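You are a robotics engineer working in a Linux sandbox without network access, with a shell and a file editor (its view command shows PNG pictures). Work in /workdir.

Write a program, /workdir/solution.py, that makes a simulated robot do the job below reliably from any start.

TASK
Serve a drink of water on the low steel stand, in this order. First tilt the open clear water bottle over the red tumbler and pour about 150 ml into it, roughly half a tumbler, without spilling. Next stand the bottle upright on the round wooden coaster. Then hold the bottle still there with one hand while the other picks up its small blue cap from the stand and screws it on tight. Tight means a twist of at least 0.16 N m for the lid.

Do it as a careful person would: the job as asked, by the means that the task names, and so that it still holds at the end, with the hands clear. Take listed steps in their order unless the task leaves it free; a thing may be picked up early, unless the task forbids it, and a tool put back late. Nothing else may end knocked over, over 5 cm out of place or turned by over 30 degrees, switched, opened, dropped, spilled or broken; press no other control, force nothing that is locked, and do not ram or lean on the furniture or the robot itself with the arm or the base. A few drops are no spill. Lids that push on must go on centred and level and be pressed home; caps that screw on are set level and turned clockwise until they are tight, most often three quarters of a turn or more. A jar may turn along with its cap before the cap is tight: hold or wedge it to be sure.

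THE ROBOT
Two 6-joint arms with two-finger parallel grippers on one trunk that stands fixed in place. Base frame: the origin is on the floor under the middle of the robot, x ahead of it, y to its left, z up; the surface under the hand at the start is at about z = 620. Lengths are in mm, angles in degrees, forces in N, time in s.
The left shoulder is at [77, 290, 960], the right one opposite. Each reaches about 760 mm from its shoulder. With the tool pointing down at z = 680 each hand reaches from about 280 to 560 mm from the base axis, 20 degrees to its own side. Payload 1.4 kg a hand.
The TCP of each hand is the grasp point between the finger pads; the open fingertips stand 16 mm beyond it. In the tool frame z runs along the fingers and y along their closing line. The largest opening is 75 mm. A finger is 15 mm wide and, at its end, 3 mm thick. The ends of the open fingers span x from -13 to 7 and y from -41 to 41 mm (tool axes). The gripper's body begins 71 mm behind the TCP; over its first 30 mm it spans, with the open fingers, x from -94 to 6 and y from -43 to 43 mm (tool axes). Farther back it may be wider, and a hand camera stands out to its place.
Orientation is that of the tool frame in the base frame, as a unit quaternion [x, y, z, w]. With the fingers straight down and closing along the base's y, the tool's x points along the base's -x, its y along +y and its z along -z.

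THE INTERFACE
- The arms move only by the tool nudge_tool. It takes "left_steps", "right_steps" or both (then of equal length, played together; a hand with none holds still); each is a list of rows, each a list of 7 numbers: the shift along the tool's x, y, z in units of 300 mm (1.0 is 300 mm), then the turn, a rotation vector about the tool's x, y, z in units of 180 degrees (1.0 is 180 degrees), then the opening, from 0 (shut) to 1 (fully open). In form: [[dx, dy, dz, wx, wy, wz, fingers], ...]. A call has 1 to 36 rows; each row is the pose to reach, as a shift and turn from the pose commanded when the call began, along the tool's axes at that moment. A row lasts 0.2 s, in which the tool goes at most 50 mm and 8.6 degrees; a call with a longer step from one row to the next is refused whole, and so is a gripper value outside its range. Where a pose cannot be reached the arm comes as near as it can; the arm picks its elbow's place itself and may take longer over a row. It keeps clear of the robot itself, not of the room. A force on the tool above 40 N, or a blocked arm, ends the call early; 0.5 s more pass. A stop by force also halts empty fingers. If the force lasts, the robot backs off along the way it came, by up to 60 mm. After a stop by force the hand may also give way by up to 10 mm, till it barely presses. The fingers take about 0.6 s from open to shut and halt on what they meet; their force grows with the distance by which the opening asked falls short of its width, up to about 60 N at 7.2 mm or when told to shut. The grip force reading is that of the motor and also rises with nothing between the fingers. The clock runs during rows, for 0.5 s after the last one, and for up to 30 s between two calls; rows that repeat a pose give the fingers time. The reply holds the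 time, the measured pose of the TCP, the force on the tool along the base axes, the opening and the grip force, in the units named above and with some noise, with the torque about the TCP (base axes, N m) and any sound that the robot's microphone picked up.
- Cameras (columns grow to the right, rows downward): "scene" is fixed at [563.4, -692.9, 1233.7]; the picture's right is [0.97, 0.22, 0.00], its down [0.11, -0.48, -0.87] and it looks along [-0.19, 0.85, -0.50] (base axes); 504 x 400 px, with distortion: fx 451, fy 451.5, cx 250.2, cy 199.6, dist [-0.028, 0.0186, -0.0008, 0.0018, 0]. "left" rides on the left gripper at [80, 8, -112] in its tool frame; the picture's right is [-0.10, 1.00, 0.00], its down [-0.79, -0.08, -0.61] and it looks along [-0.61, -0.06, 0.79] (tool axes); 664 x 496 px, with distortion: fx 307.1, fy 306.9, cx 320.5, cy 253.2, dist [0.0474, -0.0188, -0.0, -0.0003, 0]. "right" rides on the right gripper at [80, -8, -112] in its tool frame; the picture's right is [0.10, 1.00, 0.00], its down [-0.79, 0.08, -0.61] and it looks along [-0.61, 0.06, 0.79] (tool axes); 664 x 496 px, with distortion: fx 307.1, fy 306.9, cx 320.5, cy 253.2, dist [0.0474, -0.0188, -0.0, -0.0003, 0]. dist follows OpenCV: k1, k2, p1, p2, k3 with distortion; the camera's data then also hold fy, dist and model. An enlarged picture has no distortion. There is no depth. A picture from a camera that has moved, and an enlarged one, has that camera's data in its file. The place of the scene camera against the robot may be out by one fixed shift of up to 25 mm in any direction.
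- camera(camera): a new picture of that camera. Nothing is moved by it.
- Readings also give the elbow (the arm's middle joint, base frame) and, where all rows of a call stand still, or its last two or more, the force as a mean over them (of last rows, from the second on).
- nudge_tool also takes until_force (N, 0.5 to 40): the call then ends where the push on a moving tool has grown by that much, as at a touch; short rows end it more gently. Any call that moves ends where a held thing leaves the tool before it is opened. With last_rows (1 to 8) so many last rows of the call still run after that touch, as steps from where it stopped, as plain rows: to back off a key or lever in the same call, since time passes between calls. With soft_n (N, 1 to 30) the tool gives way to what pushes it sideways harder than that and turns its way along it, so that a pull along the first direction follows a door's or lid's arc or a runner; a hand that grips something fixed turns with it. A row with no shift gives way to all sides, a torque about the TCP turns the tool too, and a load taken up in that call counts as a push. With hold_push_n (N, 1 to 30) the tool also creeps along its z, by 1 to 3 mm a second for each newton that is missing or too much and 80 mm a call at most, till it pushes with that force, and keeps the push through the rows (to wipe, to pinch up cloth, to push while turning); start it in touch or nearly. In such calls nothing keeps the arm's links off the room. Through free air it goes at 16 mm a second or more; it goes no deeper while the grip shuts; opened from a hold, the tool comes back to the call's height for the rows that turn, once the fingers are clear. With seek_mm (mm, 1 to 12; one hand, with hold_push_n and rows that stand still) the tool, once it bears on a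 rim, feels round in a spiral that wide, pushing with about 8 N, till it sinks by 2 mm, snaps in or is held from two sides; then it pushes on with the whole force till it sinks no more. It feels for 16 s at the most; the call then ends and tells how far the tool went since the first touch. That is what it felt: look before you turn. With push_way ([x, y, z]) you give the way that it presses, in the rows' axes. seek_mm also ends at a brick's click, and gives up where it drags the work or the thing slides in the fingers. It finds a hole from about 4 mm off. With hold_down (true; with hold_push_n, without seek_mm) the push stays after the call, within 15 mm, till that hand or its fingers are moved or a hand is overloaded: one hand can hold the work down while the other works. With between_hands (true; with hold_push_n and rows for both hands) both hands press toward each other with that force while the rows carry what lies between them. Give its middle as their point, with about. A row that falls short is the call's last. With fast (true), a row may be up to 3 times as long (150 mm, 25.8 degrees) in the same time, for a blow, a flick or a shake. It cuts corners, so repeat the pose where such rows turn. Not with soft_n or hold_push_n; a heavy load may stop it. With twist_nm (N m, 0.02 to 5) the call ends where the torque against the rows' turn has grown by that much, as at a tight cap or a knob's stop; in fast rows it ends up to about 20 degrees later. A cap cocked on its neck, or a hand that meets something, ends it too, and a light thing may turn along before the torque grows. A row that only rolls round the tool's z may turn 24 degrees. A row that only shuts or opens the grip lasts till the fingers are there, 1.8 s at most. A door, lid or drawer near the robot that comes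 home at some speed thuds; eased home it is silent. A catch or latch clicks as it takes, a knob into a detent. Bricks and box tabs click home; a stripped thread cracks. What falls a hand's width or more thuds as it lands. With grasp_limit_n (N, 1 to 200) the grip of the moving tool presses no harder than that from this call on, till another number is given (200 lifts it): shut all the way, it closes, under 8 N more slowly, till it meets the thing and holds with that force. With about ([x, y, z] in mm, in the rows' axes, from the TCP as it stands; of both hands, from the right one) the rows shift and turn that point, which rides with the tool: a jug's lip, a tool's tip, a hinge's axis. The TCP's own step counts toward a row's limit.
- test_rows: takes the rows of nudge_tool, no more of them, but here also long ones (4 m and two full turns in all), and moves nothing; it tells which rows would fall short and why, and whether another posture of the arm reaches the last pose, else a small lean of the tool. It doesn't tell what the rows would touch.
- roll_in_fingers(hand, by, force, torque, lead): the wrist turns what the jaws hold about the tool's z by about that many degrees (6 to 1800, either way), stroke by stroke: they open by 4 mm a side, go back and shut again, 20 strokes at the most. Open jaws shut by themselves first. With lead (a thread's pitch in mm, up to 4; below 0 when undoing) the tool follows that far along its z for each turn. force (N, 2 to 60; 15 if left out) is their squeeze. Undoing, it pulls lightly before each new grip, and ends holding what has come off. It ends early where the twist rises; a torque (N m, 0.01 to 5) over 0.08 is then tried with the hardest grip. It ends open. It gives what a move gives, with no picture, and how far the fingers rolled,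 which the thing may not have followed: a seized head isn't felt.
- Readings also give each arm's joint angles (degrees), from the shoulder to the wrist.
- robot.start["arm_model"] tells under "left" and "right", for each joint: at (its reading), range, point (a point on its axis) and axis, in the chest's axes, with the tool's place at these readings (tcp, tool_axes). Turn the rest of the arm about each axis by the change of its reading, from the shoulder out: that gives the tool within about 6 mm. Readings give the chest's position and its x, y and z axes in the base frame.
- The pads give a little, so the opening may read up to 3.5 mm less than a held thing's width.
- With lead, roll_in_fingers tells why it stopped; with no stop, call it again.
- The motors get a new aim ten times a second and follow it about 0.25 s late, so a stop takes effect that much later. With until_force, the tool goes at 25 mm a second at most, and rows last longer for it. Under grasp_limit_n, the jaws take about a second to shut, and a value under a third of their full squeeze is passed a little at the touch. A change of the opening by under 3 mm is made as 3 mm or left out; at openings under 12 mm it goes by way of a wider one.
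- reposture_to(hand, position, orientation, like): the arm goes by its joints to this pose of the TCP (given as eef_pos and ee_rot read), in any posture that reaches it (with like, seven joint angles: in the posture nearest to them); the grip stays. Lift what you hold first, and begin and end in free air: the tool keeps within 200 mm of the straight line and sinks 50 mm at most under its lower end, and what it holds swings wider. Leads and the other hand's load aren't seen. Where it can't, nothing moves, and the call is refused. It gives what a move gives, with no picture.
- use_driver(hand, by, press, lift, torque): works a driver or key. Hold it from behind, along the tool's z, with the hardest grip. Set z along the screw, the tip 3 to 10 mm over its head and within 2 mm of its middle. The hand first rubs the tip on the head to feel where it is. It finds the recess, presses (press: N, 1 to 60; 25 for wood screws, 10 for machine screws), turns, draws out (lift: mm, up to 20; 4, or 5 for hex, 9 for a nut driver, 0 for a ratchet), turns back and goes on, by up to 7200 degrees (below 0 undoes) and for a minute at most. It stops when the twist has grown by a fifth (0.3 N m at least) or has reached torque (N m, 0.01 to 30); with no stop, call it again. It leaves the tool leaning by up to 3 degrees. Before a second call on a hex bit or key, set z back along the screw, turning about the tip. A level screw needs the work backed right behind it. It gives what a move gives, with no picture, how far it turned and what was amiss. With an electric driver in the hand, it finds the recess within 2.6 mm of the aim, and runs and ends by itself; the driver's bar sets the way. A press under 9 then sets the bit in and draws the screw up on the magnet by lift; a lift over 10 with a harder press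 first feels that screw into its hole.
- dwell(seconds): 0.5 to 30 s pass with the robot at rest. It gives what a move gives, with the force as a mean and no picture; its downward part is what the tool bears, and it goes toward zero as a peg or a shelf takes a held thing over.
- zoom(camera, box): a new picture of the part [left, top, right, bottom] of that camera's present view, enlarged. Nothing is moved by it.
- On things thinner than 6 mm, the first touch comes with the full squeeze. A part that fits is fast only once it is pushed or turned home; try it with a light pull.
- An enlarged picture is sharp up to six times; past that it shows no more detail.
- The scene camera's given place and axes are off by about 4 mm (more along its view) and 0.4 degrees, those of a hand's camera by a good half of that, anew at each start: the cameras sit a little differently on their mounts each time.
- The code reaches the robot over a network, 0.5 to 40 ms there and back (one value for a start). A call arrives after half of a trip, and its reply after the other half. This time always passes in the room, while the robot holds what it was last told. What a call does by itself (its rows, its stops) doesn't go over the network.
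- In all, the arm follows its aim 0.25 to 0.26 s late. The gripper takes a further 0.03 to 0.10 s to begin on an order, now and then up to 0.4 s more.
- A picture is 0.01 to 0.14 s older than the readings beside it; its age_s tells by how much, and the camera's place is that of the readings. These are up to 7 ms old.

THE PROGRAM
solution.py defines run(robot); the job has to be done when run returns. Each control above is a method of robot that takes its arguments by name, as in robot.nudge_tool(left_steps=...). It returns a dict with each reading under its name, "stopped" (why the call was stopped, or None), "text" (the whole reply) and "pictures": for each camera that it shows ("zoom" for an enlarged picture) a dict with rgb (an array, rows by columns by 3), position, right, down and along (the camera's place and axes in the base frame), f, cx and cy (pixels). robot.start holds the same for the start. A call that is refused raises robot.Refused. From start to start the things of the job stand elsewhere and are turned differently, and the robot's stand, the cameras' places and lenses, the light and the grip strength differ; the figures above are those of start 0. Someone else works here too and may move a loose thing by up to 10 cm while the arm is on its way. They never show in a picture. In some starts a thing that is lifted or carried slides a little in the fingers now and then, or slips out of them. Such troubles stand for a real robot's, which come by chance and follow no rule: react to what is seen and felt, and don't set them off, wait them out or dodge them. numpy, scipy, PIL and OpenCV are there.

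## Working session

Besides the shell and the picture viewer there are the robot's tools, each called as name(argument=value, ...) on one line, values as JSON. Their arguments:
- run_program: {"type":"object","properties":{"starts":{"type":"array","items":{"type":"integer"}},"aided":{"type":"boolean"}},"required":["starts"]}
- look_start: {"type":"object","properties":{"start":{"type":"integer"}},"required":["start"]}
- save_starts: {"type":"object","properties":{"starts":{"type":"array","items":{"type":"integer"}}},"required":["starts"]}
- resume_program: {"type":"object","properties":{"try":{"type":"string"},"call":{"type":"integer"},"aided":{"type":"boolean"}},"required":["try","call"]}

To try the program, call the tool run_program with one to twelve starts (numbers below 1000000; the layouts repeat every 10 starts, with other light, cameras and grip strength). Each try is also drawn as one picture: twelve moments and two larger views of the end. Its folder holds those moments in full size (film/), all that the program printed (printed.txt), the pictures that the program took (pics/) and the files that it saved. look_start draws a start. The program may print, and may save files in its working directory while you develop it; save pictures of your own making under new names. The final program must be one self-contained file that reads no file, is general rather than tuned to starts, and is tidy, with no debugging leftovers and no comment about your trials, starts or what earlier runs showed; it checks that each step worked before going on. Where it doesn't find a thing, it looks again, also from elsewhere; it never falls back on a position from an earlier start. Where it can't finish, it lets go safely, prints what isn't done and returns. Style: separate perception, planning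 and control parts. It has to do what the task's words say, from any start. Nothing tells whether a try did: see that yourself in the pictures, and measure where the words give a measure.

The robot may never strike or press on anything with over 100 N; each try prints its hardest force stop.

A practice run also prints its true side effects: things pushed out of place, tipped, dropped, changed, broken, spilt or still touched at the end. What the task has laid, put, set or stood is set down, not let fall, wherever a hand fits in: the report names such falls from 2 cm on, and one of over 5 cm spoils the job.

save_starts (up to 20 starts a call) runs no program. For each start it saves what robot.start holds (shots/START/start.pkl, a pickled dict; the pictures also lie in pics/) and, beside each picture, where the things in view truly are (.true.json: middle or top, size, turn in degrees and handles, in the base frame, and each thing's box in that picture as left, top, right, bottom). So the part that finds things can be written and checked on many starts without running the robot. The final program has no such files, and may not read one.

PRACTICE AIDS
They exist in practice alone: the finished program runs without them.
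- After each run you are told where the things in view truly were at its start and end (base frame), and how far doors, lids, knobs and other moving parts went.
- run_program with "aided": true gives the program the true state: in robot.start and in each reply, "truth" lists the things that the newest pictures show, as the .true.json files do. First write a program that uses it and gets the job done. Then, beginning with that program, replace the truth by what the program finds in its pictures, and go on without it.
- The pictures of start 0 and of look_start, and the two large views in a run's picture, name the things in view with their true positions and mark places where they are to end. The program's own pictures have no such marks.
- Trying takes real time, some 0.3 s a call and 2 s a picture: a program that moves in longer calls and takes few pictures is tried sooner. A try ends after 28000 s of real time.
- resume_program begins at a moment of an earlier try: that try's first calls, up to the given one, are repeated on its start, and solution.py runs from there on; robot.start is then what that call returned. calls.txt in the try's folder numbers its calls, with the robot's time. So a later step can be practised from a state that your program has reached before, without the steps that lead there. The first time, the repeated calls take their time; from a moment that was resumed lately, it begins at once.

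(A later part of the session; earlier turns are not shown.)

```bash
cd /workdir; cat src/b_perception.py
```

```text
# ======================================================================================
# Perception
# ======================================================================================

# Every thing is round, and is known by coloured parts made of circles (radius, height). A part's outline
# is its whole "hull", the hull's "wall" without the top, the near half of a "ring", its two "sides", the near
# "lower" or "upper" edge of a band, or a "far" rim. Its colour shows at each of the insets (mm inside the
# outline) and not at the outset, and drops across the outline by at least contrast.
Part = namedtuple("Part", "kind colour circles insets outset contrast")
CAP = [(15.75, 0.3), (15.5, 11.2), (14.5, 12.8)]
RING = [(15.2, 196.2), (15.3, 199.9)]
SHAPES = {
    "tumbler": [Part("lower", "red", [(27.8, -0.5)], [3.0], 3.0, 0.1),
                Part("far", "red", [(35.4, TUMBLER_HEIGHT)], [3.0], 3.0, 0.1),
                Part("sides", "red", [(26.6, 12.0), (32.6, 105.0)], [4.0], 4.0, 0.06)],
    "coaster": [Part("hull", "wood", [(47.6, 0.0), (47.7, 4.5)], [7.0], 7.0, 0.06)],
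    "cap": [Part("hull", "blue", CAP, [2.4], 2.5, 0.08)],
    "bottle": [Part("ring", "blue", RING, [1.2], 2.5, 0.05),
               Part("lower", "blue", [(32.3, 62.2)], [1.2], 2.5, 0.05),
               Part("upper", "blue", [(32.2, 111.1)], [1.2], 2.5, 0.05)],
}
# From close by, where only a thin gap parts the cap from the ring on the bottle's neck.
AT_NECK = {"cap": [Part("wall", "blue", CAP, [1.3], 0.8, 0.06)],
           "bottle": [Part("ring", "blue", RING, [1.3], 0.8, 0.05)]}
# The stronger and the weaker channel of a colour, and the contrasts at which it begins and is sure.
COLOURS = {"blue": (2, 1, 0.035, 0.125), "red": (0, 1, 0.08, 0.23), "wood": (1, 2, 0.06, 0.14)}
# Enlarged pictures that show a thing well: the height on its axis and half the size of each.
CLOSE_UPS = {"tumbler": [(57, 75)], "coaster": [(2, 55)], "cap": [(6, 25)], "bottle": [(85, 45), (200, 25)]}

Offset = namedtuple("Offset", "nearer aside up")


class View:
    """A picture from a hand's camera."""

    BORDER = 220

    def __init__(self, picture, side, tool_reading):
        self.side = side
        self.image = cv2.GaussianBlur(picture["rgb"].astype(np.float32), (0, 0), 0.6)
        self.size = np.array(self.image.shape[1::-1])
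        self.focal = np.array([picture["f"], picture.get("fy", picture["f"])], float)
        self.centre = np.array([picture["cx"], picture["cy"]]) - 0.5
        self.distortion = picture.get("dist", np.zeros(5))
        axes = Rotation.from_matrix(np.transpose([picture["right"], picture["down"], picture["along"]]))
        self.mount = invert(tool_reading) @ frame(picture["position"], axes.as_rotvec(degrees=True))
        self.contrast, self.likeness = {}, {}
        for colour, (strong, weak, _, _) in COLOURS.items():
            a, b = self.image[..., strong], self.image[..., weak]
            self.contrast[colour] = (a - b) / (a + b + 16)
        for colour, (_, _, begins, sure) in COLOURS.items():
            self.rate(colour, begins, sure)

    def rate(self, colour, begins, sure):
        """Give each pixel a likeness to the colour, from 0 to 1 between these two contrasts."""
        level = self.contrast[colour] - (colour == "red") * np.maximum(self.contrast["wood"], 0)
        level = level - np.median(level[::8, ::8]).clip(-0.08, 0.08)
        self.likeness[colour] = np.pad(np.interp(level, (begins, sure), (0, 1)).astype(np.float32), self.BORDER)

    def project(self, pose, points):
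        """Pixels of points of a thing that has this pose in the camera's frame."""
        x, y, z = np.moveaxis(transform(pose, points), -1, 0)
        x, y = x / np.maximum(z, 1), y / np.maximum(z, 1)
        r2 = np.minimum(x * x + y * y, 3)
        k1, k2, p1, p2, k3 = self.distortion
        gain = 1 + r2 * (k1 + r2 * (k2 + r2 * k3))
        return self.centre + self.focal * np.stack([x * gain + 2 * p1 * x * y + p2 * (r2 + 2 * x * x),
                                                    y * gain + 2 * p2 * x * y + p1 * (r2 + 2 * y * y)], -1)

    def scale(self, pose, height):
        """Pixels to the mm at this height on a thing's axis."""
        return self.focal[0] / max(50, transform(pose, [(0, 0, height)])[0, 2])

    def shows(self, pose, part, spare=0):
        """Whether a part is in the picture, and not seen from too far below."""
        middle = np.array([(0, 0, np.mean(part.circles, 0)[1])])
        pixel, to_eye = self.project(pose, middle)[0], unit(origin(invert(pose)) - middle[0])
        inside = np.all((pixel > -spare) & (pixel < self.size + spare))
        return inside and transform(pose, middle)[0, 2] > 50 and to_eye[2] > -0.62

    @staticmethod
    def sample(layer, pixels):
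        """A layer's values at a table of pixels; NaN outside the picture."""
        pixels = pixels.astype(np.float32)
        return cv2.remap(layer, pixels[..., 0], pixels[..., 1], cv2.INTER_LINEAR,
                         borderMode=cv2.BORDER_CONSTANT, borderValue=[np.nan] * 4)


def outline(view, pose, part, count):
    """Points on a part's outline: in the thing's frame, as pixels, and their outward normals."""
    eye = origin(invert(pose))
    radius, height = part.circles[0]
    near_half = np.degrees(np.arccos(min(1, radius / length(eye[:2]))))
    if part.kind in ("hull", "wall", "ring"):
        corners = np.vstack([circle(r, z, bearing(eye) + np.arange(0, 360, 5)) for r, z in part.circles])
        flat = view.project(pose, corners)
        hull = cv2.convexHull(flat.astype(np.float32), returnPoints=False)[:, 0]
        hull = np.append(hull, hull[0])
        way = np.append(0, np.cumsum(length(np.diff(flat[hull], axis=0)) + 1e-9))
        at = (np.arange(count) + 0.5) / count * way[-1]
        points = np.stack([np.interp(at, way, corners[hull, k]) for k in range(3)], -1)
        onward = corners[hull[np.searchsorted(way, at)]]
        outside = 2 * points - corners.mean(0)
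        if part.kind != "hull":
            kept = points[:, :2] @ unit(eye[:2]) > -7 if part.kind == "ring" else points[:, 2] < part.circles[1][1]
            points, onward, outside = points[kept], onward[kept], outside[kept]
    elif part.kind == "sides":
        radii, heights = np.linspace(*part.circles, count // 4).T
        points = np.vstack([circle(radii, heights, bearing(eye) + k * near_half) for k in (-1, 1)])
        onward, outside = points * (1.002, 1.002, 1) + (0, 0, 1), points * (1.1, 1.1, 1)
    else:
        middle, half = (180, 80) if part.kind == "far" else (0, 0.93 * near_half)
        angles = bearing(eye) + middle + np.linspace(-half, half, count // 2)
        points, onward = circle(radius, height, angles), circle(radius, height, angles + 0.5)
        outside = points + (0, 0, -1 if part.kind == "lower" else 1)
    pixels = view.project(pose, points)
    normals = unit((view.project(pose, onward) - pixels)[:, ::-1] * (1, -1))
    return points, pixels, normals * np.sign((normals * (view.project(pose, outside) - pixels)).sum(1))[:, None]


def match(view, pose, parts, reach):
    """Slide the outline of a thing's parts over the picture, up to about reach mm.

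    Gives a score up to 1 and, for each part found, a point of the thing and the pixel it lies at.
    """
    scale = view.scale(pose, parts[-1].circles[0][1])
    window = int(np.clip(reach * scale, 10, 100))
    side = 2 * window + 1
    responses, middles = [], []
    for part in parts:
        points, pixels, normals = outline(view, pose, part, 32)
        part_scale = view.scale(pose, part.circles[0][1])
        steps = np.append(2 + part.outset * part_scale, -np.multiply(part.insets, part_scale))
        likeness = view.likeness[part.colour]
        corners = np.rint(pixels[:, None] + steps[:, None] * normals[:, None]).astype(int) + view.BORDER - window
        usable = np.all((corners >= 0) & (corners < np.array(likeness.shape[::-1]) - side), axis=(1, 2))
        response = np.zeros((side, side), np.float32)
        for probes in corners[usable]:
            outside, *inside = (likeness[y:y + side, x:x + side] for x, y in probes)
            response += (1 - outside) * reduce(np.multiply, inside)
        responses.append(response / max(len(points), 1))
        middles.append(points.mean(0))
    play = int(np.ceil(7 * scale)) if len(parts) > 1 else 0
    kernel = np.ones((2 * play + 1, 2 * play + 1), np.uint8)
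    total = np.mean([cv2.dilate(response, kernel) + 0.1 * response for response in responses], 0) / 1.1
    best = np.array(cv2.minMaxLoc(total)[3])
    low, high = np.maximum(best - play, 0), best + play + 1
    marks = []
    for response, middle in zip(responses, middles):
        _, peak, _, where = cv2.minMaxLoc(response[low[1]:high[1], low[0]:high[0]])
        if peak > 0.2:
            marks.append((middle, view.project(pose, [middle])[0] + low + where - window))
    return (float(total.max()) if marks else 0.0), marks


def find_edges(view, pose, part, reach):
    """Where the part's colour ends, within reach pixels of its outline.

    Gives the points that have such an edge, its pixels and normals, and their share of the outline.
    """
    points, pixels, normals = outline(view, pose, part, 48)
    steps = np.arange(-reach - 2, reach + 2.01, 0.5)
    rays = pixels[:, None] + steps[:, None] * normals[:, None]
    along = (normals[:, ::-1] * (-1, 1))[:, None]
    profile = np.mean([view.sample(view.contrast[part.colour], rays + k * along) for k in (-1, 0, 1)], 0)
    wide = np.nan_to_num(profile[:, :-6] - profile[:, 6:])
    fine = np.nan_to_num(profile[:, 2:-4] - profile[:, 4:-2])
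    steps, rows = steps[3:-3], np.arange(len(points))
    best = np.argmax((fine * np.exp(-0.5 * (steps / (1.2 * reach)) ** 2))[:, 1:-1], 1) + 1
    before, peak, after = (fine[rows, best + k] for k in (-1, 0, 1))
    offset = steps[best] + 0.5 * np.clip(0.5 * (before - after) / np.minimum(before - 2 * peak + after, -1e-6), -1, 1)
    sharp = (np.maximum(wide[rows, best], 2 * peak) > part.contrast) & (peak >= before) & (peak >= after)
    return points[sharp], (pixels + offset[:, None] * normals)[sharp], normals[sharp], sharp.mean()


class Scene:
    """One Gaussian estimate of where the things are and of how far each arm is off its readings.

    An arm's share of it is the lasting offsets of its joints, their play, a shift of the whole arm, and a
    shift and a turn of its camera. A thing's is a shift and a lean from its anchor, which is a pose in the
    base frame or, while the thing is carried, in the frame of the hand that holds it.
    """

    OFFSETS, PLAY, SHIFT, CAMERA = np.split(np.arange(21), (6, 12, 15))
    ARM = np.concatenate([(0.5, 0.6, 0.6, 3.0, 2.5, 3.5), (0.15, 0.15, 0.15, 0.4, 0.3, 0.3),
                          (3.5, 3.5, 3.5), (2.2, 2.2, 2.2, 0.25, 0.25, 0.25)])
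    TRUE_AT = np.array([0.0, 45, 90, 45, 90, 0])    # the posture at which the shift makes up for the wrist's offsets
    STANDING = np.array([40.0, 40.0, 0.2, 0.1, 0.1])
    IN_FINGERS = np.array([2.0, 2.0, 4.0, 2.5, 2.5])

    def __init__(self, hands):
        self.hands = hands
        spreads = {side: np.diag(self.ARM) for side in SIDES} | {name: np.diag(self.STANDING) for name in THINGS}
        for side, hand in hands.items():
            spreads[side][self.SHIFT, 3:6] = -hand.arm.jacobian(self.TRUE_AT)[:3, 3:] * self.ARM[3:6]
        self.cov = block_diag(*(spread @ spread.T for spread in spreads.values()))
        self.mean = np.zeros(len(self.cov))
        ends = np.cumsum([len(spread) for spread in spreads.values()])
        self.slot = dict(zip(spreads, np.split(np.arange(ends[-1]), ends)))
        self.anchor, self.holder = {}, {}
        self.last_joints = {side: hand.joints for side, hand in hands.items()}

    def error(self, side, part):
        return self.mean[..., self.slot[side][part]]

    def tool(self, side, joints=None):
        """The hand's true pose, as it is or when the motors read these joints."""
        hand, offsets = self.hands[side], self.error(side, self.OFFSETS) + self.error(side, self.PLAY)
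        return frame(self.error(side, self.SHIFT)) @ hand.arm.forward(offsets + (hand.joints if joints is None else joints))

    def joints_for(self, side, poses):
        """What the motors read when the hand truly has these poses."""
        joints = self.hands[side].arm.inverse(frame(-self.error(side, self.SHIFT)) @ poses)
        return joints - self.error(side, self.OFFSETS) - self.error(side, self.PLAY)

    def local(self, name):
        """A thing's pose in the hand that carries it, or else in the base frame."""
        x, y, z, roll, pitch = np.moveaxis(self.mean[..., self.slot[name]], -1, 0)
        return self.anchor[name] @ shift(x, y, z) @ spin(0, roll) @ spin(1, pitch)

    def pose(self, name):
        return self.tool(self.holder[name]) @ self.local(name) if name in self.holder else self.local(name)

    def foot(self, name):
        return origin(self.pose(name))

    def camera(self, view):
        return self.tool(view.side) @ view.mount @ frame(*np.split(self.error(view.side, self.CAMERA), 2, -1))

    def in_view(self, view, name):
        return invert(self.camera(view)) @ self.pose(name)

    def standing(self):
        return [name for name in self.anchor if name not in self.holder]

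    def carried(self, side):
        return next((name for name, holder in self.holder.items() if holder == side), None)

    def put(self, name, anchor, spread=STANDING, holder=None):
        """Begin a thing's estimate anew."""
        slot = self.slot[name]
        self.anchor[name] = anchor
        self.holder.pop(name, None)
        if holder:
            self.holder[name] = holder
        self.mean[slot] = self.cov[slot, :] = self.cov[:, slot] = 0
        self.loosen(name, spread)

    def save(self):
        return self.mean.copy(), self.cov.copy(), dict(self.anchor)

    def restore(self, saved):
        self.mean, self.cov, self.anchor = saved

    def attach(self, name, side):
        """From now on the thing rides in this hand, its x axis the way the hand came."""
        tool = self.tool(side)
        upright = shift(*self.foot(name)) @ spin(2, bearing(tool[:3, 2]))
        self.put(name, invert(tool) @ upright, self.IN_FINGERS, side)

    def stand(self, name, height, doubt):
        """From now on the thing stands at this height, within about doubt mm of where it is."""
        self.put(name, shift(*self.foot(name)[:2], height), (doubt, doubt, *self.STANDING[2:]))

    @contextmanager
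    def without(self, name):
        """For planning what comes after this thing has been taken or put away."""
        anchor, holder = self.anchor, self.holder
        self.anchor, self.holder = ({key: value for key, value in table.items() if key != name}
                                    for table in (anchor, holder))
        try:
            yield
        finally:
            self.anchor, self.holder = anchor, holder

    def loosen(self, name, spread):
        self.cov[self.slot[name], self.slot[name]] += np.square(spread)

    def allow_for_motion(self):
        """The farther an arm has moved, the less is known of the play in its joints."""
        for side, hand in self.hands.items():
            kept, slot = 0.95 * np.exp(-length(hand.joints - self.last_joints[side]) / 30), self.slot[side][self.PLAY]
            self.last_joints[side] = hand.joints
            self.mean[slot] *= kept
            self.cov[slot, :] *= kept
            self.cov[:, slot] *= kept
            self.cov[slot, slot] += (1 - kept ** 2) * self.ARM[self.PLAY] ** 2

    def linearise(self, view, name, misfit):
        """The value of a misfit, which is a function of a thing's pose in a view, and its derivatives."""
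        nudged = copy(self)
        nudged.mean = self.mean + 0.01 * np.eye(len(self.mean) + 1, len(self.mean), -1)
        values = misfit(nudged.in_view(view, name))
        return values[0], (values[1:] - values[0]).T / 0.01

    def surprise(self, view, name, misfit):
        """By how many standard deviations a sighting is off what is expected."""
        value, slopes = self.linearise(view, name, misfit)
        return np.sqrt(value @ np.linalg.solve(slopes @ self.cov @ slopes.T + np.eye(len(value)), value))

    def fuse(self, view, name, misfit, prior=None, robust=False, alone=False):
        """Fit the estimate, or the thing's share alone, to a sighting, from a prior (mean and covariance)."""
        mean, cov = prior or (self.mean, self.cov)
        known, free = np.linalg.inv(cov), np.isin(range(len(mean)), self.slot[name]) | (not alone)
        for _ in range(3):
            value, slopes = self.linearise(view, name, misfit)
            weighted = (free * slopes).T * (0.3 / (1 + value ** 2) if robust else 1)
            self.cov = np.linalg.inv(known + weighted @ (free * slopes))
            self.mean = self.mean - self.cov @ (weighted @ value + known @ (self.mean - mean))


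class Eyes:
    """Takes pictures with the hands' cameras and keeps the scene up to date."""

    PLAUSIBLE = 0.2     # the score that confirms a thing where it is expected
    CONVINCING = {"tumbler": 0.6, "coaster": 0.75, "cap": 0.8, "bottle": 0.5}   # and anywhere else

    def __init__(self, robot, scene):
        self.robot, self.scene = robot, scene
        self.wide = {}

    def picture(self, side):
        self.wide[side] = View(self.robot.camera(camera=side)["pictures"][side], side, self.scene.hands[side].pose)
        return self.wide[side]

    def close_up(self, side, place, height, half):
        """An enlarged picture round a point on the axis of a place, where there is one to be had."""
        view = self.wide[side]
        pose = invert(self.scene.camera(view)) @ place
        pixel = view.project(pose, [(0, 0, height)])[0]
        extent = view.size / view.size[1] * max(half * view.scale(pose, height), view.size[1] / 12)
        if extent[1] > 0.4 * view.size[1] or np.any((pixel < 0) | (pixel > view.size)):
            return None
        pixel = np.clip(pixel, extent, view.size - extent)
        box = [int(edge) for edge in (*(pixel - extent), *(pixel + extent))]
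        return View(self.robot.zoom(camera=side, box=box)["pictures"]["zoom"], side, self.scene.hands[side].pose)

    def look(self, side, closely=(), names=THINGS, anywhere=()):
        """Look once for these things, for some closely or all over the stand; gives the names of those seen."""
        scene = self.scene
        scene.allow_for_motion()
        if scene.carried(side) in names:
            scene.loosen(scene.carried(side), scene.IN_FINGERS)
        view = self.picture(side)
        return {name for name in names if self.locate(view, name, name in closely, name in anywhere)}

    def look_at_neck(self, seated=False):
        """Fit the cap and the ring on the bottle's neck in an enlarged picture from the right; None if it fails."""
        scene = self.scene
        view, before = self.close_up("right", scene.pose("cap"), -10, 42), scene.save()
        if view and self.fit_neck(view, seated):
            return self.cap_offset(origin(scene.camera(view)))
        scene.restore(before)
        return None

    def fit_neck(self, view, seated):
        """The cap is told from the ring, which is of the same blue, by its thickness.

        A seated cap hides the ring's ends, so the ring is then taken to be as far away as the cap.
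        """
        def fit(name, likeness):
            view.likeness["blue"] = likeness
            score, marks = match(view, scene.in_view(view, name), AT_NECK[name], 17)
            if score > 0.6:
                scene.fuse(view, name, self.mark_misfit(view, name, marks, 0.3), alone=True)
                self.refine([view], name, AT_NECK, (2, 2, 1.2, 0.7), alone=True)
            return score > 0.6

        scene = self.scene
        view.rate("blue", *np.percentile(view.contrast["blue"], 97) * np.array([0.3, 0.6]))
        blue, thick = view.likeness["blue"], int(6.5 * view.scale(scene.in_view(view, "cap"), 0)) | 1
        cap = cv2.morphologyEx(blue, cv2.MORPH_OPEN, cv2.getStructuringElement(cv2.MORPH_ELLIPSE, (thick, thick)))
        scene.put("cap", scene.local("cap"), (4, 3, 3, 1, 1), scene.holder.get("cap"))
        if not fit("cap", cap):
            return False
        foot = np.append(scene.foot("cap" if seated else "bottle")[:2], scene.foot("bottle")[2])
        facing = shift(*foot) @ spin(2, bearing(origin(scene.camera(view)) - foot))
        scene.put("bottle", facing, (0.1 if seated else 4, 4, 3, 0.1, 0.1))
        return fit("bottle", blue - cap)

    def cap_offset(self, eye):
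        """The cap's near edge against the mouth's. Aside and up are as they appear, and so free of depth errors."""
        cap, foot = self.scene.pose("cap"), self.scene.foot("bottle")
        edge = transform(cap, [circle(*CAP[0], bearing(transform(invert(cap), [eye])[0]))])[0]
        mouth = shift(*foot) @ spin(2, bearing(eye - foot)) @ shift(CAP[0][0], 0, MOUTH)
        eye, edge = transform(invert(mouth), [eye, edge])
        return Offset(edge[0], *(eye + (edge - eye) * eye[0] / (eye[0] - edge[0]))[1:])

    def locate(self, view, name, closely, anywhere):
        """Fit a thing where it is expected or, failing that, wherever it is found."""
        scene = self.scene
        for find, least in ((self.confirm, 0.15), (partial(self.search, anywhere=anywhere), 0.3)):
            before = scene.save()
            views = find(view, name)
            if views and closely:
                views += filter(None, [self.close_up(view.side, scene.pose(name), *aim) for aim in CLOSE_UPS[name]])
            if views and self.refine(views, name) >= least:
                if name not in scene.holder:
                    doubt = 0.3 + 0.005 * length(origin(scene.in_view(view, name)))
                    scene.loosen(name, (doubt, doubt, 0, 0, 0))
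                return True
            scene.restore(before)
        return False

    def mark_misfit(self, view, name, marks, within=2.5):
        points, pixels = map(np.array, zip(*marks))
        noise = 1 + within * view.scale(self.scene.in_view(view, name), points[0, 2])
        return lambda poses: (view.project(poses, points) - pixels).reshape(len(poses), -1) / noise

    def confirm(self, view, name):
        """Find a thing near where it is thought to be; gives the pictures that show it."""
        scene = self.scene
        if name not in scene.anchor:
            return []
        pose = scene.in_view(view, name)
        parts = [part for part in SHAPES[name] if view.shows(pose, part)]
        score, marks = match(view, pose, parts, 40) if parts else (0, [])
        if score < self.PLAUSIBLE:
            return []
        misfit = self.mark_misfit(view, name, marks)
        if scene.surprise(view, name, misfit) > 4:
            if scene.carried(view.side) != name or score < 0.35:
                return []
            scene.loosen(name, 4 * scene.IN_FINGERS)
        scene.fuse(view, name, misfit)
        return [view]

    def search(self, view, name, anywhere):
        """Find a standing thing round its old place, or anywhere on the stand."""
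        scene = self.scene
        if name in scene.holder or not (anywhere or name in scene.anchor):
            return []
        height = TABLE if anywhere else scene.foot(name)[2]
        places = shift(*grid(np.arange(330, 850, 55), np.arange(-350, 450, 55), [height]))
        if not anywhere:
            places = places[length(origin(places) - scene.foot(name)) < 150]
        score, place, marks = self.best_place(view, name, places)
        if name == "bottle" and anywhere and score > self.PLAUSIBLE:
            view = self.close_up(view.side, place, 120, 140) or view
            score, place, marks = self.best_place(view, name, places)
        if score < self.CONVINCING[name]:
            return []
        scene.put(name, place)
        scene.fuse(view, name, self.mark_misfit(view, name, marks))
        return [view]

    def best_place(self, view, name, places):
        to_camera = invert(self.scene.camera(view))
        places = [place for place in places if view.shows(to_camera @ place, SHAPES[name][-1], 30)]
        rough = sorted((self.slide(view, name, place) for place in places), key=lambda found: -found[0])
        better = [self.slide(view, name, place) for score, place, _ in rough[:6] if score > self.PLAUSIBLE]
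        better = [found for found in better if not self.behind_bottle(view, name, found[1])]
        return max(better, key=lambda found: found[0], default=(0, None, None))

    def slide(self, view, name, place):
        """Match a thing round a place on the stand; gives the score, the better place and the marks."""
        to_camera = invert(self.scene.camera(view))
        score, marks = match(view, to_camera @ place, SHAPES[name], 35)
        if marks:
            points, pixels = map(np.array, zip(*marks))
            here, ahead, aside = view.project(to_camera @ shift([0, 1, 0], [0, 0, 1]) @ place, points).reshape(3, -1)
            step = np.linalg.lstsq(np.transpose([ahead - here, aside - here]), pixels.ravel() - here, rcond=None)[0]
            place = shift(*np.clip(step, -80, 80)) @ place
        return score, place, marks

    def behind_bottle(self, view, name, place):
        """Whether what looks like the cap at this place may be the blue of the bottle."""
        if name != "cap" or "bottle" not in self.scene.anchor:
            return False
        eye = origin(self.scene.camera(view))
        axis = transform(self.scene.pose("bottle"), circle(0, np.linspace(50, 205, 12), 0))
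        return length(np.cross(axis - eye, unit(origin(place) - eye))).min() < 38

    def refine(self, views, name, shapes=SHAPES, reaches=(12, 6, 2.5, 1.2), alone=False):
        """Fit a thing's outline to the edges in these pictures; gives the share of it that fitted."""
        scene = self.scene
        prior = scene.mean.copy(), scene.cov

        def misfit(poses):
            return np.hstack([((view.project(poses, points) - pixels) * normals).sum(-1)
                              for view, points, pixels, normals in edges])

        for reach in reaches:
            pose, edges, shares = scene.in_view(views[0], name), [], []
            for view, part in product(views, shapes[name]):
                if view.shows(pose, part, 20):
                    pixel_reach = max(1.5, reach * max(0.7, view.scale(pose, part.circles[0][1])))
                    points, pixels, normals, share = find_edges(view, pose, part, pixel_reach)
                    shares.append(share)
                    if len(points) >= 5:
                        edges.append((view, points, pixels, normals / max(0.5, 0.25 * pixel_reach)))
            if not edges:
                return 0.0
            scene.fuse(views[0], name, misfit, prior, robust=True, alone=alone)
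        return np.mean(shares)
```

```bash
cd /workdir; cat src/c_gauge.py src/d_planning.py
```

```text
class Gauge:
    """Reads the water in the tumbler through its wall, against a picture of it empty."""

    HEIGHTS = np.arange(6.0, 104.0, 0.25)
    SECTORS = 10

    def __init__(self, eyes, side):
        self.eyes, self.side = eyes, side
        self.empty = self.wall()

    @staticmethod
    def inner_radius(height):
        return np.interp(height, (6.5, TUMBLER_HEIGHT), (26.5, 33.6))

    @classmethod
    def volume(cls, level):
        """Millilitres in the tumbler up to this height over the stand."""
        low, high = cls.inner_radius(6.5), cls.inner_radius(level)
        return np.pi / 3 * (level - 6.5) * (low * low + low * high + high * high) / 1000

    def wall(self):
        """The near wall unrolled: log brightness by height, sector, and red or green."""
        scene = self.eyes.scene
        view = self.eyes.close_up(self.side, scene.pose("tumbler"), 57, 70) or self.eyes.picture(self.side)
        pose = scene.in_view(view, "tumbler")
        angles = bearing(origin(invert(pose))) + np.linspace(-62, 62, 14 * self.SECTORS)
        heights = self.HEIGHTS[:, None]
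        wall = view.sample(view.image, view.project(pose, circle(self.inner_radius(heights), heights, angles)))
        wall = np.log(np.nan_to_num(wall[..., :2]) + 8).reshape(len(heights), self.SECTORS, -1, 2).mean(2)
        return wall - np.median(wall, axis=(0, 1))

    def read(self):
        """Whether any water shows, and the millilitres if its level is clear (else None)."""
        wall = self.wall()
        bottom = self.HEIGHTS < 26
        wet = np.abs(wall - self.empty)[bottom, :, 0].mean() > 0.03
        slopes = [np.gradient(cv2.GaussianBlur(w, (1, 0), 0, sigmaY=1.5), axis=0) for w in (wall, self.empty)]
        noise = np.median(np.abs(slopes[0]), axis=(0, 1)) + 1e-5
        now, before = (cv2.GaussianBlur(np.square(s / noise).sum(-1), (1, 0), 0, sigmaY=3) for s in slopes)
        line = np.sort(np.log((now + 6) / (before + 6)), axis=1)[:, 1:-2].mean(1)
        line[bottom] = 0
        best = np.argmax(line)
        rival = line[np.abs(self.HEIGHTS - self.HEIGHTS[best]) > 4].max()
        clear = wet and line[best] > 0.5 and line[best] > rival + 0.2
        return wet, (self.volume(self.HEIGHTS[best]) if clear else None)


# ======================================================================================
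# Planning
# ======================================================================================

CARRY_HEIGHT = TABLE + 60       # of the bottle's foot, over the stand's raised rim
STROKE = 50.0                   # one turn of the wrist on the cap
AZIMUTHS = np.arange(-150.0, 151.0, 7.5)


def bottle_grip(pitch, height):
    """The tool round the bottle, in the bottle's frame (x is the way the hand comes)."""
    return shift(x=-3, z=height) @ aimed(pitch)


def bottle_approach(grip):
    """The poses by which the open hand comes round the bottle."""
    return np.array([shift(x=-85, z=190) @ aimed(38), shift(x=-58, z=128) @ aimed(27), grip @ shift(z=-25), grip])


def cap_grip(pitch):
    """The tool round the cap with its fingertips on the stand, in the cap's frame."""
    return shift(x=-4, z=16) @ aimed(pitch)


def pouring(tumbler, direction, twist, tilt):
    """The bottle tilted toward direction, its lip coming over the tumbler's middle before any water can."""
    t = np.radians(tilt)
    lip = np.maximum(TABLE + TUMBLER_HEIGHT + 32, CARRY_HEIGHT - 2 + BOTTLE_HEIGHT * np.cos(t) + 20 * np.sin(t))
    short = np.interp(tilt, (0, 40), (95, 0))
    return (shift(tumbler[0], tumbler[1], lip) @ spin(2, direction) @ shift(x=-short) @ spin(1, tilt)
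            @ shift(x=-12, z=-BOTTLE_HEIGHT) @ spin(2, twist))


def kept_in_bottle(tilt):
    """The millilitres that stay below the lip at this tilt."""
    heights = np.arange(2.5, BOTTLE_HEIGHT)
    radii = np.interp(heights, (135, 190), (31.5, 11.0))
    surface = np.clip(((BOTTLE_HEIGHT - heights) / np.tan(np.radians(np.asarray(tilt)[..., None])) - 9) / radii, -1, 1)
    return (radii ** 2 * (np.pi - np.arccos(surface) + surface * np.sqrt(1 - surface ** 2))).sum(-1) / 1000


def tilt_that_keeps(millilitres):
    tilts = np.arange(100.0, 40.0, -0.5)
    return float(np.interp(millilitres, kept_in_bottle(tilts), tilts))


class Planner:
    """Chooses poses and routes by their slack: the room left to things, the stand and the arms' limits."""

    AMPLE = 30.0
    RIM = TABLE + 43
    LINKS = 6
    # Spheres (x, y, z, radius) in the tool frame; a finger's y counts from its pad.
    FINGER = np.array([(-3, 3, 8, 8), (-8, 3, -15, 9), (-22, 2, -42, 12), (-55, 0, -58, 11)], float)
    GRIPPER = np.array([(x, y, z, 11) for x in (-85, -58, -30, -3) for y in (-34, 0, 34) for z in (-80, -96)]
                       + [(-44, 0, -120, 36), (-44, 0, -150, 36), (10, 0, -130, 10), (45, 0, -122, 10),
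                          (82, 0, -116, 19)], float)
    # Upright cylinders (radius, height) that cover each thing.
    BULK = {"coaster": [(48, 5)], "tumbler": [(36, TUMBLER_HEIGHT)], "cap": [(16, 13)],
            "bottle": [(32, 145), (25, 175), (17, BOTTLE_HEIGHT)]}
    SKIN = {"cap": circle(14, 2, np.arange(0, 360, 90)),
            "bottle": np.vstack([circle(r, z, np.arange(0, 360, 36)) for r, z in
                                 [(31, 2), (31, 45), (31, 90), (31, 135), (22, 165), (16, 195), (12, 211)]])}

    def __init__(self, scene):
        self.scene = scene
        self.places = [(445, 245, TABLE)]

    def note_places(self):
        """Wherever a thing has stood, the stand's top is free."""
        self.places += [self.scene.foot(name) for name in self.scene.standing()]

    def spheres(self, side, poses, width=None):
        """An arm at these true tool poses: sphere centres (fingers first), radii, and the room in its joints."""
        hand, carried = self.scene.hands[side], self.scene.carried(side)
        joints = self.scene.joints_for(side, poses)
        finger = self.FINGER + (0, (width or hand.width) / 2, 0, 0)
        parts = [finger, finger * (1, -1, 1, 1), self.GRIPPER]
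        if carried:
            skin = transform(self.scene.local(carried), self.SKIN[carried])
            parts.append(np.column_stack([skin, np.full(len(skin), 2)]))
        parts = np.vstack(parts)
        elbow, wrist, centre, _ = map(origin, hand.arm.links(joints))
        links = np.stack([elbow + k * (wrist - elbow) for k in np.linspace(0, 1, self.LINKS - 1)] + [centre], -2)
        centres = np.concatenate([transform(poses, parts[:, :3]), links], -2)
        room = np.minimum(2.5 * (hand.arm.margin(joints) - 2), 1.5 * (hand.arm.spare_reach(joints) - 2))
        return centres, np.append(parts[:, 3], [40] * self.LINKS), room

    def occupied(self, side, poses=None):
        """The spheres of an arm where it is, or at all these poses, as rows of centre and radius."""
        centres, radii, _ = self.spheres(side, self.scene.tool(side)[None] if poses is None else poses)
        return np.column_stack([centres.reshape(-1, 3), np.tile(radii, len(centres))])

    @staticmethod
    def gap(points, spheres):
        """The distance from each point to the nearest of these spheres."""
        sizes = np.ceil(spheres[:, 3] / 14)
        gaps = [cKDTree(group[:, :3]).query(points, distance_upper_bound=170)[0] - group[:, 3].max()
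                for group in (spheres[sizes == size] for size in np.unique(sizes))]
        return np.min(gaps, 0)

    def gap_to_thing(self, points, name):
        offset = points - self.scene.foot(name)
        out = length(offset[..., :2])
        return np.min([np.maximum(out - r, offset[..., 2] - h) for r, h in self.BULK[name]], 0)

    def gaps_to_furniture(self, points):
        """To the top, to a raised rim that may lie anywhere beyond the things, and to a rack on the left."""
        x, y, z = np.moveaxis(points, -1, 0)
        front, left = np.min(self.places, 0)[0] - 55, np.max(self.places, 0)[1] + 45
        return z - TABLE, np.maximum(z - self.RIM, np.minimum(x - front, left - y)), np.maximum(375 - x, left + 55 - y)

    def slack(self, side, poses, touching=(), other=None, apart=5.0, width=None):
        """The room at each pose, in about mm, on each of several counts (last axis).

        The fingers may touch the things named. The other arm counts as the spheres given, or where it is.
        """
        centres, radii, in_joints = self.spheres(side, poses, width)
        fingers = 1000 * (np.arange(len(radii)) < 2 * len(self.FINGER))
        top, rim, rack = (gap - radii for gap in self.gaps_to_furniture(centres))
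        if other is None:
            other = self.occupied(SIDES[1 - SIDES.index(side)])
        free = np.full_like(top, np.inf)
        counts = [2 * top + fingers * ("cap" in touching), 2 * rim, rack,
                  self.gap(centres, other) - radii - apart if len(other) else free]
        counts += [self.gap_to_thing(centres, name) - radii + fingers * (name in touching)
                   if name in self.scene.standing() else free for name in THINGS]
        off_trunk = (centres[..., 0] - radii)[..., :-self.LINKS] - 130
        return np.stack([count.min(-1) for count in counts + [off_trunk]] + [in_joints], -1)

    def tightness(self, slack):
        """How far the room falls short of ample, on all counts together."""
        return length(np.maximum(self.AMPLE - slack, 0)) + 100 * (slack.min(-1) < 0)

    def choose(self, slack, dislike, what):
        """The index of the best option."""
        cost = self.tightness(slack) + dislike
        best = np.unravel_index(np.argmin(cost), cost.shape)
        if slack[best].min() < 0:
            raise Trouble(f"there is no room to {what}")
        return best

    def route(self, side, goal):
        """Tool poses to pass in straight moves, ending at the goal."""
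        start = self.scene.tool(side)
        at_ends = self.slack(side, np.array([start, goal]))

        def judge(vias):
            stops = [start, *vias, goal]
            legs = [length(origin(b) - origin(a)) + 2 * length(turn_between(a, b)) for a, b in zip(stops, stops[1:])]
            poses = np.vstack([blend(a, b, np.linspace(0, 1, 2 + int(leg / 20)))
                               for a, b, leg in zip(stops, stops[1:], legs)])
            slack = self.slack(side, poses)
            for end, slack_there in zip((start, goal), at_ends):
                near = length(origin(poses) - origin(end)) < 50
                slack[near] += np.maximum(10 - slack_there, 0)
            slack = slack.min(0)
            return self.tightness(slack), sum(legs), slack.min(), vias

        options = [judge([])]
        if options[0][0] > self.tightness(np.maximum(at_ends.min(0), 10)) + 2:
            offsets = [(0, 0, 0), (0, 0, 70), (0, 0, 150), (0, 0, 250), (-70, 0, 50), (-60, 0, 160),
                       (-30, 90 * self.scene.hands[side].arm.sign, 90), (70, 0, 80)]
            options += [judge([shift(*a) @ start, shift(*b) @ goal]) for a, b in product(offsets, repeat=2)]
            options += [judge([shift(*offset) @ blend(start, goal, [0.5])[0]])
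                        for offset in product((-140, -70, 0, 70, 140), (-120, -60, 0, 60, 120), (0, 80, 180))]
        _, _, least, vias = min(options, key=lambda option: 30 * option[0] + option[1])
        if least < 0:
            raise Trouble(f"the {side} hand has no free way")
        return [*vias, goal]

    def way_out(self, side):
        """A pose that takes the open fingers back and up, clear of what is between them."""
        tool = self.scene.tool(side)
        heights, pitches = grid((30, 10, 55), (0, 10, 20, 30))
        poses = shift(*origin(tool)) @ spin(2, bearing(tool[:3, 2])) @ shift(x=-65, z=heights)
        poses = poses @ spin(1, pitches) @ spin(2, -bearing(tool[:3, 2])) @ shift(*-origin(tool)) @ tool
        return poses[np.argmin(self.tightness(self.slack(side, poses, THINGS)) + 0.1 * pitches)]

    def bottle_stages(self):
        """The left hand's poses on its way round the bottle, from the bottle's foot."""
        stages, foot = bottle_approach(bottle_grip(20, 107)), self.scene.foot("bottle")
        slack = self.slack("left", shift(*foot) @ spin(2, AZIMUTHS[:, None]) @ stages, ["bottle"]).min(-2)
        radial = bearing(foot - self.scene.hands["left"].arm.base)
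        best = self.choose(slack, 0.03 * np.abs(AZIMUTHS - radial + 30), "grasp the bottle")
        return spin(2, AZIMUTHS[best]) @ stages

    def pour(self):
        """The direction to pour in, the bottle's twist from it, and the tool poses that this sweeps."""
        directions, twists = grid(np.arange(-180.0, 180.0, 10), np.arange(-90.0, 91.0, 10))
        bottle = pouring(self.scene.foot("tumbler"), directions[:, None], twists[:, None],
                         np.array([0.0, 20, 40, 55, 68, 80, 92]))
        poses = bottle @ invert(self.scene.local("bottle"))
        slack = self.slack("left", poses, other=[]).min(-2)
        best = self.choose(slack, 0.03 * np.abs(directions + 70) + 0.1 * np.abs(np.abs(twists) - 55), "pour")
        return directions[best], twists[best], poses[best]

    def viewpoint(self, name, heights, elevations, left_poses):
        """A pose from which the right camera sees these heights over a thing, past the left arm."""
        foot = self.scene.foot(name)
        azimuths, distances, slopes = grid(np.arange(-30.0, 131.0, 10), (280, 330, 390, 460), elevations)
        eyes = shift(*foot) @ shift(z=heights[0]) @ spin(2, azimuths) @ spin(1, slopes) @ shift(x=-distances)
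        poses = eyes @ aimed(25) @ shift(x=-80, z=112)
        left = self.occupied("left", left_poses)
        slack = self.slack("right", poses, other=np.vstack([left, self.occupied("left")]), apart=35)
        targets = foot + circle(0, np.array(heights, float), 0)
        to_eye = unit(origin(eyes)[:, None] - targets)
        sight = targets[:, None] + to_eye[:, :, None] * np.arange(50, 280, 15)[:, None]
        clear = np.minimum(self.gap(sight, self.occupied("left", left_poses[-2:])), self.gaps_to_furniture(sight)[1])
        for other in set(self.scene.standing()) - {name}:
            clear = np.minimum(clear, self.gap_to_thing(sight, other))
        hidden = np.maximum(0, 20 - clear.min(-1)).sum(-1)
        end_on = np.maximum(0, np.abs(to_eye[:, 0] @ (left_poses[-1] @ self.scene.local("bottle"))[:3, 2]) - 0.6)
        dislike = hidden + 60 * end_on + 0.02 * distances + 0.3 * np.abs(slopes - elevations[0])
        return poses[self.choose(slack, dislike, f"watch the {name}")]

    def standing_on(self, place):
        """The azimuth at which the left hand sets the bottle down here, and a hold that leaves the neck free."""
        grips = np.array([bottle_grip(pitch, height) for pitch, height in [(12, 116), (16, 110), (20, 107)]])
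        bottle = shift(*place) @ spin(2, AZIMUTHS)
        carrying = shift(z=CARRY_HEIGHT - place[2]) @ bottle @ invert(self.scene.local("bottle"))
        arriving = self.slack("left", carrying, other=[])
        holds = bottle[:, None, None] @ (shift(x=[0, -65], z=[0, 30]) @ grips[:, None])
        with self.scene.without("bottle"):
            slack = np.minimum(arriving[:, None], self.slack("left", holds, other=[]).min(-2))
            dislike = 0.05 * np.abs(AZIMUTHS[:, None] + 75) + (0, 2, 6)
            order = np.argsort(self.tightness(slack) + dislike, axis=None)
            on_neck = np.full(dislike.shape, 200.0)
            for i, j in zip(*np.unravel_index(order[:24], dislike.shape)):
                left = self.occupied("left", holds[i, j, :1])
                on_neck[i, j] = min(self.tightness(self.screwing(place, cap_grip(pitch), left)).min() for pitch in (43, 52))
        i, j = self.choose(slack, dislike + on_neck, "set the bottle down")
        return AZIMUTHS[i], grips[j]

    def screwing(self, foot, grip, left=None):
        """The slack of a stroke on the bottle's neck with this grip on the cap, for each azimuth it begins at."""
        cap = spin(2, AZIMUTHS[:, None] - (0, 0, STROKE / 2, STROKE)) @ shift(z=BOTTLE_HEIGHT + np.array([25, -8, -8, -8]))
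        with self.scene.without("cap"):
            return self.slack("right", shift(*foot) @ cap @ grip, ["bottle"], left, width=40).min(-2)

    def cap_stages(self):
        """The right hand's poses on its way down to just above the cap, at a pitch that also suits the screwing."""
        pitches = np.array([50.0, 55, 45, 60, 41, 37])
        stages = np.array([[shift(x=-50, z=110) @ aimed(pitch + 12), shift(z=32) @ cap_grip(pitch),
                            shift(z=12) @ cap_grip(pitch), cap_grip(pitch)] for pitch in pitches])
        poses = shift(*self.scene.foot("cap")) @ spin(2, AZIMUTHS[:, None, None]) @ stages
        slack = self.slack("right", poses, ["cap"]).min(-2)
        on_neck = np.array([self.tightness(self.screwing(self.scene.foot("bottle"), cap_grip(pitch))).min() for pitch in pitches])
        radial = bearing(self.scene.foot("cap") - self.scene.hands["right"].arm.base)
        dislike = on_neck + 0.03 * np.abs(AZIMUTHS[:, None] - radial) + 0.5 * np.abs(pitches - 50)
        i, j = self.choose(slack, dislike, "pick up the cap")
        return spin(2, AZIMUTHS[i]) @ stages[j, :-1]

    def stroke_start(self, grip):
        """The azimuth at which the right hand begins each stroke on the cap."""
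        facing = bearing(self.scene.tool("left")[:3, 2]) + 140 + STROKE / 2
        slack = self.screwing(self.scene.foot("bottle"), grip)
        return AZIMUTHS[self.choose(slack, 0.05 * np.abs(AZIMUTHS - facing), "screw the cap on")]
```

```bash
cd /workdir; cat src/e_control.py; cat dev/pourexp_body.py; cat dev/build.py
```

```text
# ======================================================================================
# Control
# ======================================================================================

class Hand:
    """One arm's readings, and what has to be added to a joint target so that the soft joints reach it."""

    STIFFNESS = np.array([80.0, 80, 80, 10, 10, 10])    # N m to the radian

    def __init__(self, side, reply):
        self.side, self.arm = side, Arm(side)
        self.read(reply)
        self.command = self.joints
        self.bias = np.zeros(6)
        self.opening = 1.0
        self.lift, self.lift_at = 0.0, np.zeros(3)      # an upward force to exert at a point of the tool

    def read(self, reply):
        joints = np.array(reply[f"{self.side}_joint angles"], float)[[0, 1, 3, 4, 5, 6]]
        slopes = self.arm.jacobian(joints)[:3]
        off = np.array(reply[f"{self.side}_eef_pos"]) - origin(self.arm.forward(joints))
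        self.joints = joints + slopes.T @ np.linalg.solve(slopes @ slopes.T + 4 * np.eye(3), off)
        self.pose = self.arm.forward(self.joints)
        self.width = reply[f"{self.side}_grip_width"]
        self.twist = reply[f"{self.side}_torque"][2]

    def friction(self, joints):
        """By how much each joint stops short of its command; the shoulder's grows with the reach."""
        elbow, _, centre, _ = (length(origin(link)[:2] - self.arm.base[:2]) for link in self.arm.links(joints))
        return np.array([0.2, np.clip(0.09 + 0.001 * (elbow + centre), 0.2, 0.75), 0.28, 0.2, 0.2, 0.2])

    def sag(self, joints):
        if not self.lift:
            return np.zeros(6)
        slopes, force = self.arm.jacobian(joints), np.array([0, 0, self.lift])
        moment = np.cross(self.arm.forward(joints)[:3, :3] @ self.lift_at, force)
        return np.degrees((np.degrees(slopes[:3].T @ force) + slopes[3:].T @ moment) / 1000 / self.STIFFNESS)

    def commands_for(self, path):
        """Commands that lead the joints along a path, and how far the last one leads against friction."""
        band = self.friction(self.joints)
        lead = np.clip(self.command - self.joints - self.bias - self.sag(self.joints), -band, band)
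        commands, previous = [], self.joints
        for joints in path:
            band = self.friction(joints)
            lead, previous = np.clip(lead + 4 * (joints - previous), -band, band), joints
            commands.append(joints + self.bias + lead + self.sag(joints))
        return commands, lead

    def learn(self, start, lead):
        """Update the bias from where a move in free air came to rest."""
        lag, band = self.command - self.joints - self.sag(self.joints), self.friction(self.joints)
        slid = (np.abs(self.joints - start) > 0.15) & (np.abs(lead) > 0.9 * band)
        self.bias = np.where(slid, self.bias + 0.6 * (lag - lead - self.bias),
                             np.clip(self.bias, lag - 1.1 * band, lag + 1.1 * band))


class Motion:
    """Moves the hands to true poses."""

    ROWS, ROW_MM, ROW_DEGREES = 36, 45.0, 7.5

    def __init__(self, robot, scene, planner):
        self.robot, self.scene, self.planner, self.hands = robot, scene, planner, scene.hands

    def call(self, control, **arguments):
        reply = control(**arguments)
        for hand in self.hands.values():
            hand.read(reply)
        return reply

    def wait(self, seconds):
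        self.call(self.robot.dwell, seconds=seconds)

    def send(self, side, commands, **options):
        """Play joint commands as rows, with more rows put in where a step is too long."""
        hand, steps = self.hands[side], []
        for start, end in zip([hand.command, *commands], commands):
            a, b = hand.arm.forward([start, end])
            count = 1 + int(max(length(origin(b) - origin(a)) / self.ROW_MM, length(turn_between(a, b)) / self.ROW_DEGREES))
            steps += list(np.linspace(start, end, count + 1)[1:])
        for batch in np.array_split(steps, -(-len(steps) // self.ROWS)):
            poses = invert(hand.arm.forward(hand.command)) @ hand.arm.forward(batch)
            turns = Rotation.from_matrix(poses[:, :3, :3]).as_rotvec(degrees=True)
            rows = np.column_stack([origin(poses) / 300, turns / 180, np.full(len(batch), hand.opening)])
            reply = self.call(self.robot.nudge_tool, **{f"{side}_steps": rows.tolist()}, **options)
            hand.command = batch[-1]
            if reply["stopped"]:
                hand.command = hand.joints
                raise Trouble(f"the {side} arm was stopped: {reply['stopped']}")

    def follow(self, side, poses, in_contact=False):
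        """Lead the hand through these poses, or as near to them as its joints allow."""
        hand, start = self.hands[side], self.hands[side].joints
        path = hand.arm.within_limits(self.scene.joints_for(side, np.array(poses)))
        if not close(self.scene.tool(side, path[-1]), poses[-1], 10, 4):
            raise Trouble(f"a pose is out of the {side} arm's reach")
        commands, lead = hand.commands_for(path)
        self.send(side, commands)
        if in_contact:
            return
        if np.abs(hand.joints - path[-1]).max() > 4:
            note("NOFOLLOW", start, path[-1], hand.command, hand.joints, hand.bias, hand.arm.margin(path).min())
            self.resynchronise(side)
            raise Trouble(f"the {side} arm did not follow")
        hand.learn(start, lead)

    def resynchronise(self, side):
        """Give the arm an absolute command to stay where it is."""
        hand = self.hands[side]
        hand.command, hand.bias = hand.joints + hand.sag(hand.joints), np.zeros(6)
        pose = hand.arm.forward(hand.command)
        self.call(self.robot.reposture_to, hand=side, position=origin(pose).tolist(),
                  orientation=Rotation.from_matrix(pose[:3, :3]).as_quat().tolist(),
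                  like=np.insert(hand.command, 2, 0).tolist())

    def line(self, side, goal, step=25.0, turn=5.0, about=np.eye(4), in_contact=False):
        """A straight move of the tool, or of a frame that rides with it, at up to step mm and turn degrees a row."""
        start = self.scene.tool(side) @ about
        rows = max(length(origin(goal) - origin(start)) / step, length(turn_between(start, goal)) / turn)
        self.follow(side, blend(start, goal, eased(max(1, int(1.5 * rows + 0.6)))) @ invert(about), in_contact)

    def settle(self, side, goal, within=1.5, tries=3, about=np.eye(4), **pace):
        for _ in range(tries):
            self.line(side, goal, about=about, **pace)
            if close(self.scene.tool(side) @ about, goal, within, 1):
                break

    def travel(self, side, goal):
        """Go to a pose round whatever is in the way."""
        step = 20 if self.scene.carried(side) == "bottle" else 35
        for pose in self.planner.route(side, goal):
            self.line(side, pose, step)

    def bear(self, side, lift, pose=None):
        """Change the upward force that a hand exerts, by degrees, while it aims at one pose."""
        hand = self.hands[side]
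        pose = self.scene.tool(side) if pose is None else pose
        for hand.lift in np.linspace(hand.lift, lift, 2 + int(abs(lift - hand.lift) / 3))[1:]:
            self.follow(side, [pose], in_contact=True)

    def open(self, side, opening=1.0):
        hand = self.hands[side]
        hand.opening = opening
        self.send(side, [hand.command] * 3)

    def shut(self, side, force):
        hand = self.hands[side]
        hand.opening = 0.0
        self.send(side, [hand.command] * 6, grasp_limit_n=force)



def _pour(self):
    scene, motion = self.scene, self.motion
    def tilt_to(end, degrees_a_row):
        nonlocal tilt
        tilts = tilt + (end - tilt) * eased(max(2, int(1.5 * abs(end - tilt) / degrees_a_row)))
        motion.follow("left", self.tool_for("bottle", pouring(tumbler, direction, twist, tilts)))
        tilt = end
    def check_aim():
        nonlocal tumbler
        self.check_stays("tumbler")
        tumbler = scene.foot("tumbler")
    self.take_bottle()
    direction, twist, _ = self.watch("tumbler", (60, 30, 170), (18, 13, 24), self.planner.pour)
    tumbler, tilt = scene.foot("tumbler"), 0.0
    motion.travel("left", self.tool_for("bottle", pouring(tumbler, direction, twist, tilt)))
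    check_aim()
    for stage in (48, 56):
        tilt_to(stage, 3)
        check_aim()
    g = Gauge(self.eyes, "right"); k=0
    while tilt < 81.5:
        tilt_to(tilt_that_keeps(kept_in_bottle(tilt) - 10), 0.5); motion.wait(1); k+=1
        note('pour',tilt,lean(scene.pose('bottle')),*g.read())
        if k%5==0: check_aim()
    for _ in range(4): motion.wait(2); note('wait',*g.read())
    tilt_to(tilt - 12, 3); motion.wait(2); note('back',*g.read())
    tilt_to(0, 3)
Job.pour=_pour
import glob,sys
s=''.join(open(f).read() for f in sorted(glob.glob('/workdir/src/[a-z]_*.py'))).rstrip()+'\n'
open('/workdir/dev/sol.py','w').write(s)
if len(sys.argv)>1:
    if sys.argv[1]!='clean': s+='\n'+open('/workdir/dev/'+sys.argv[1]+'.py').read()
    open('/workdir/solution.py','w').write(s)
```

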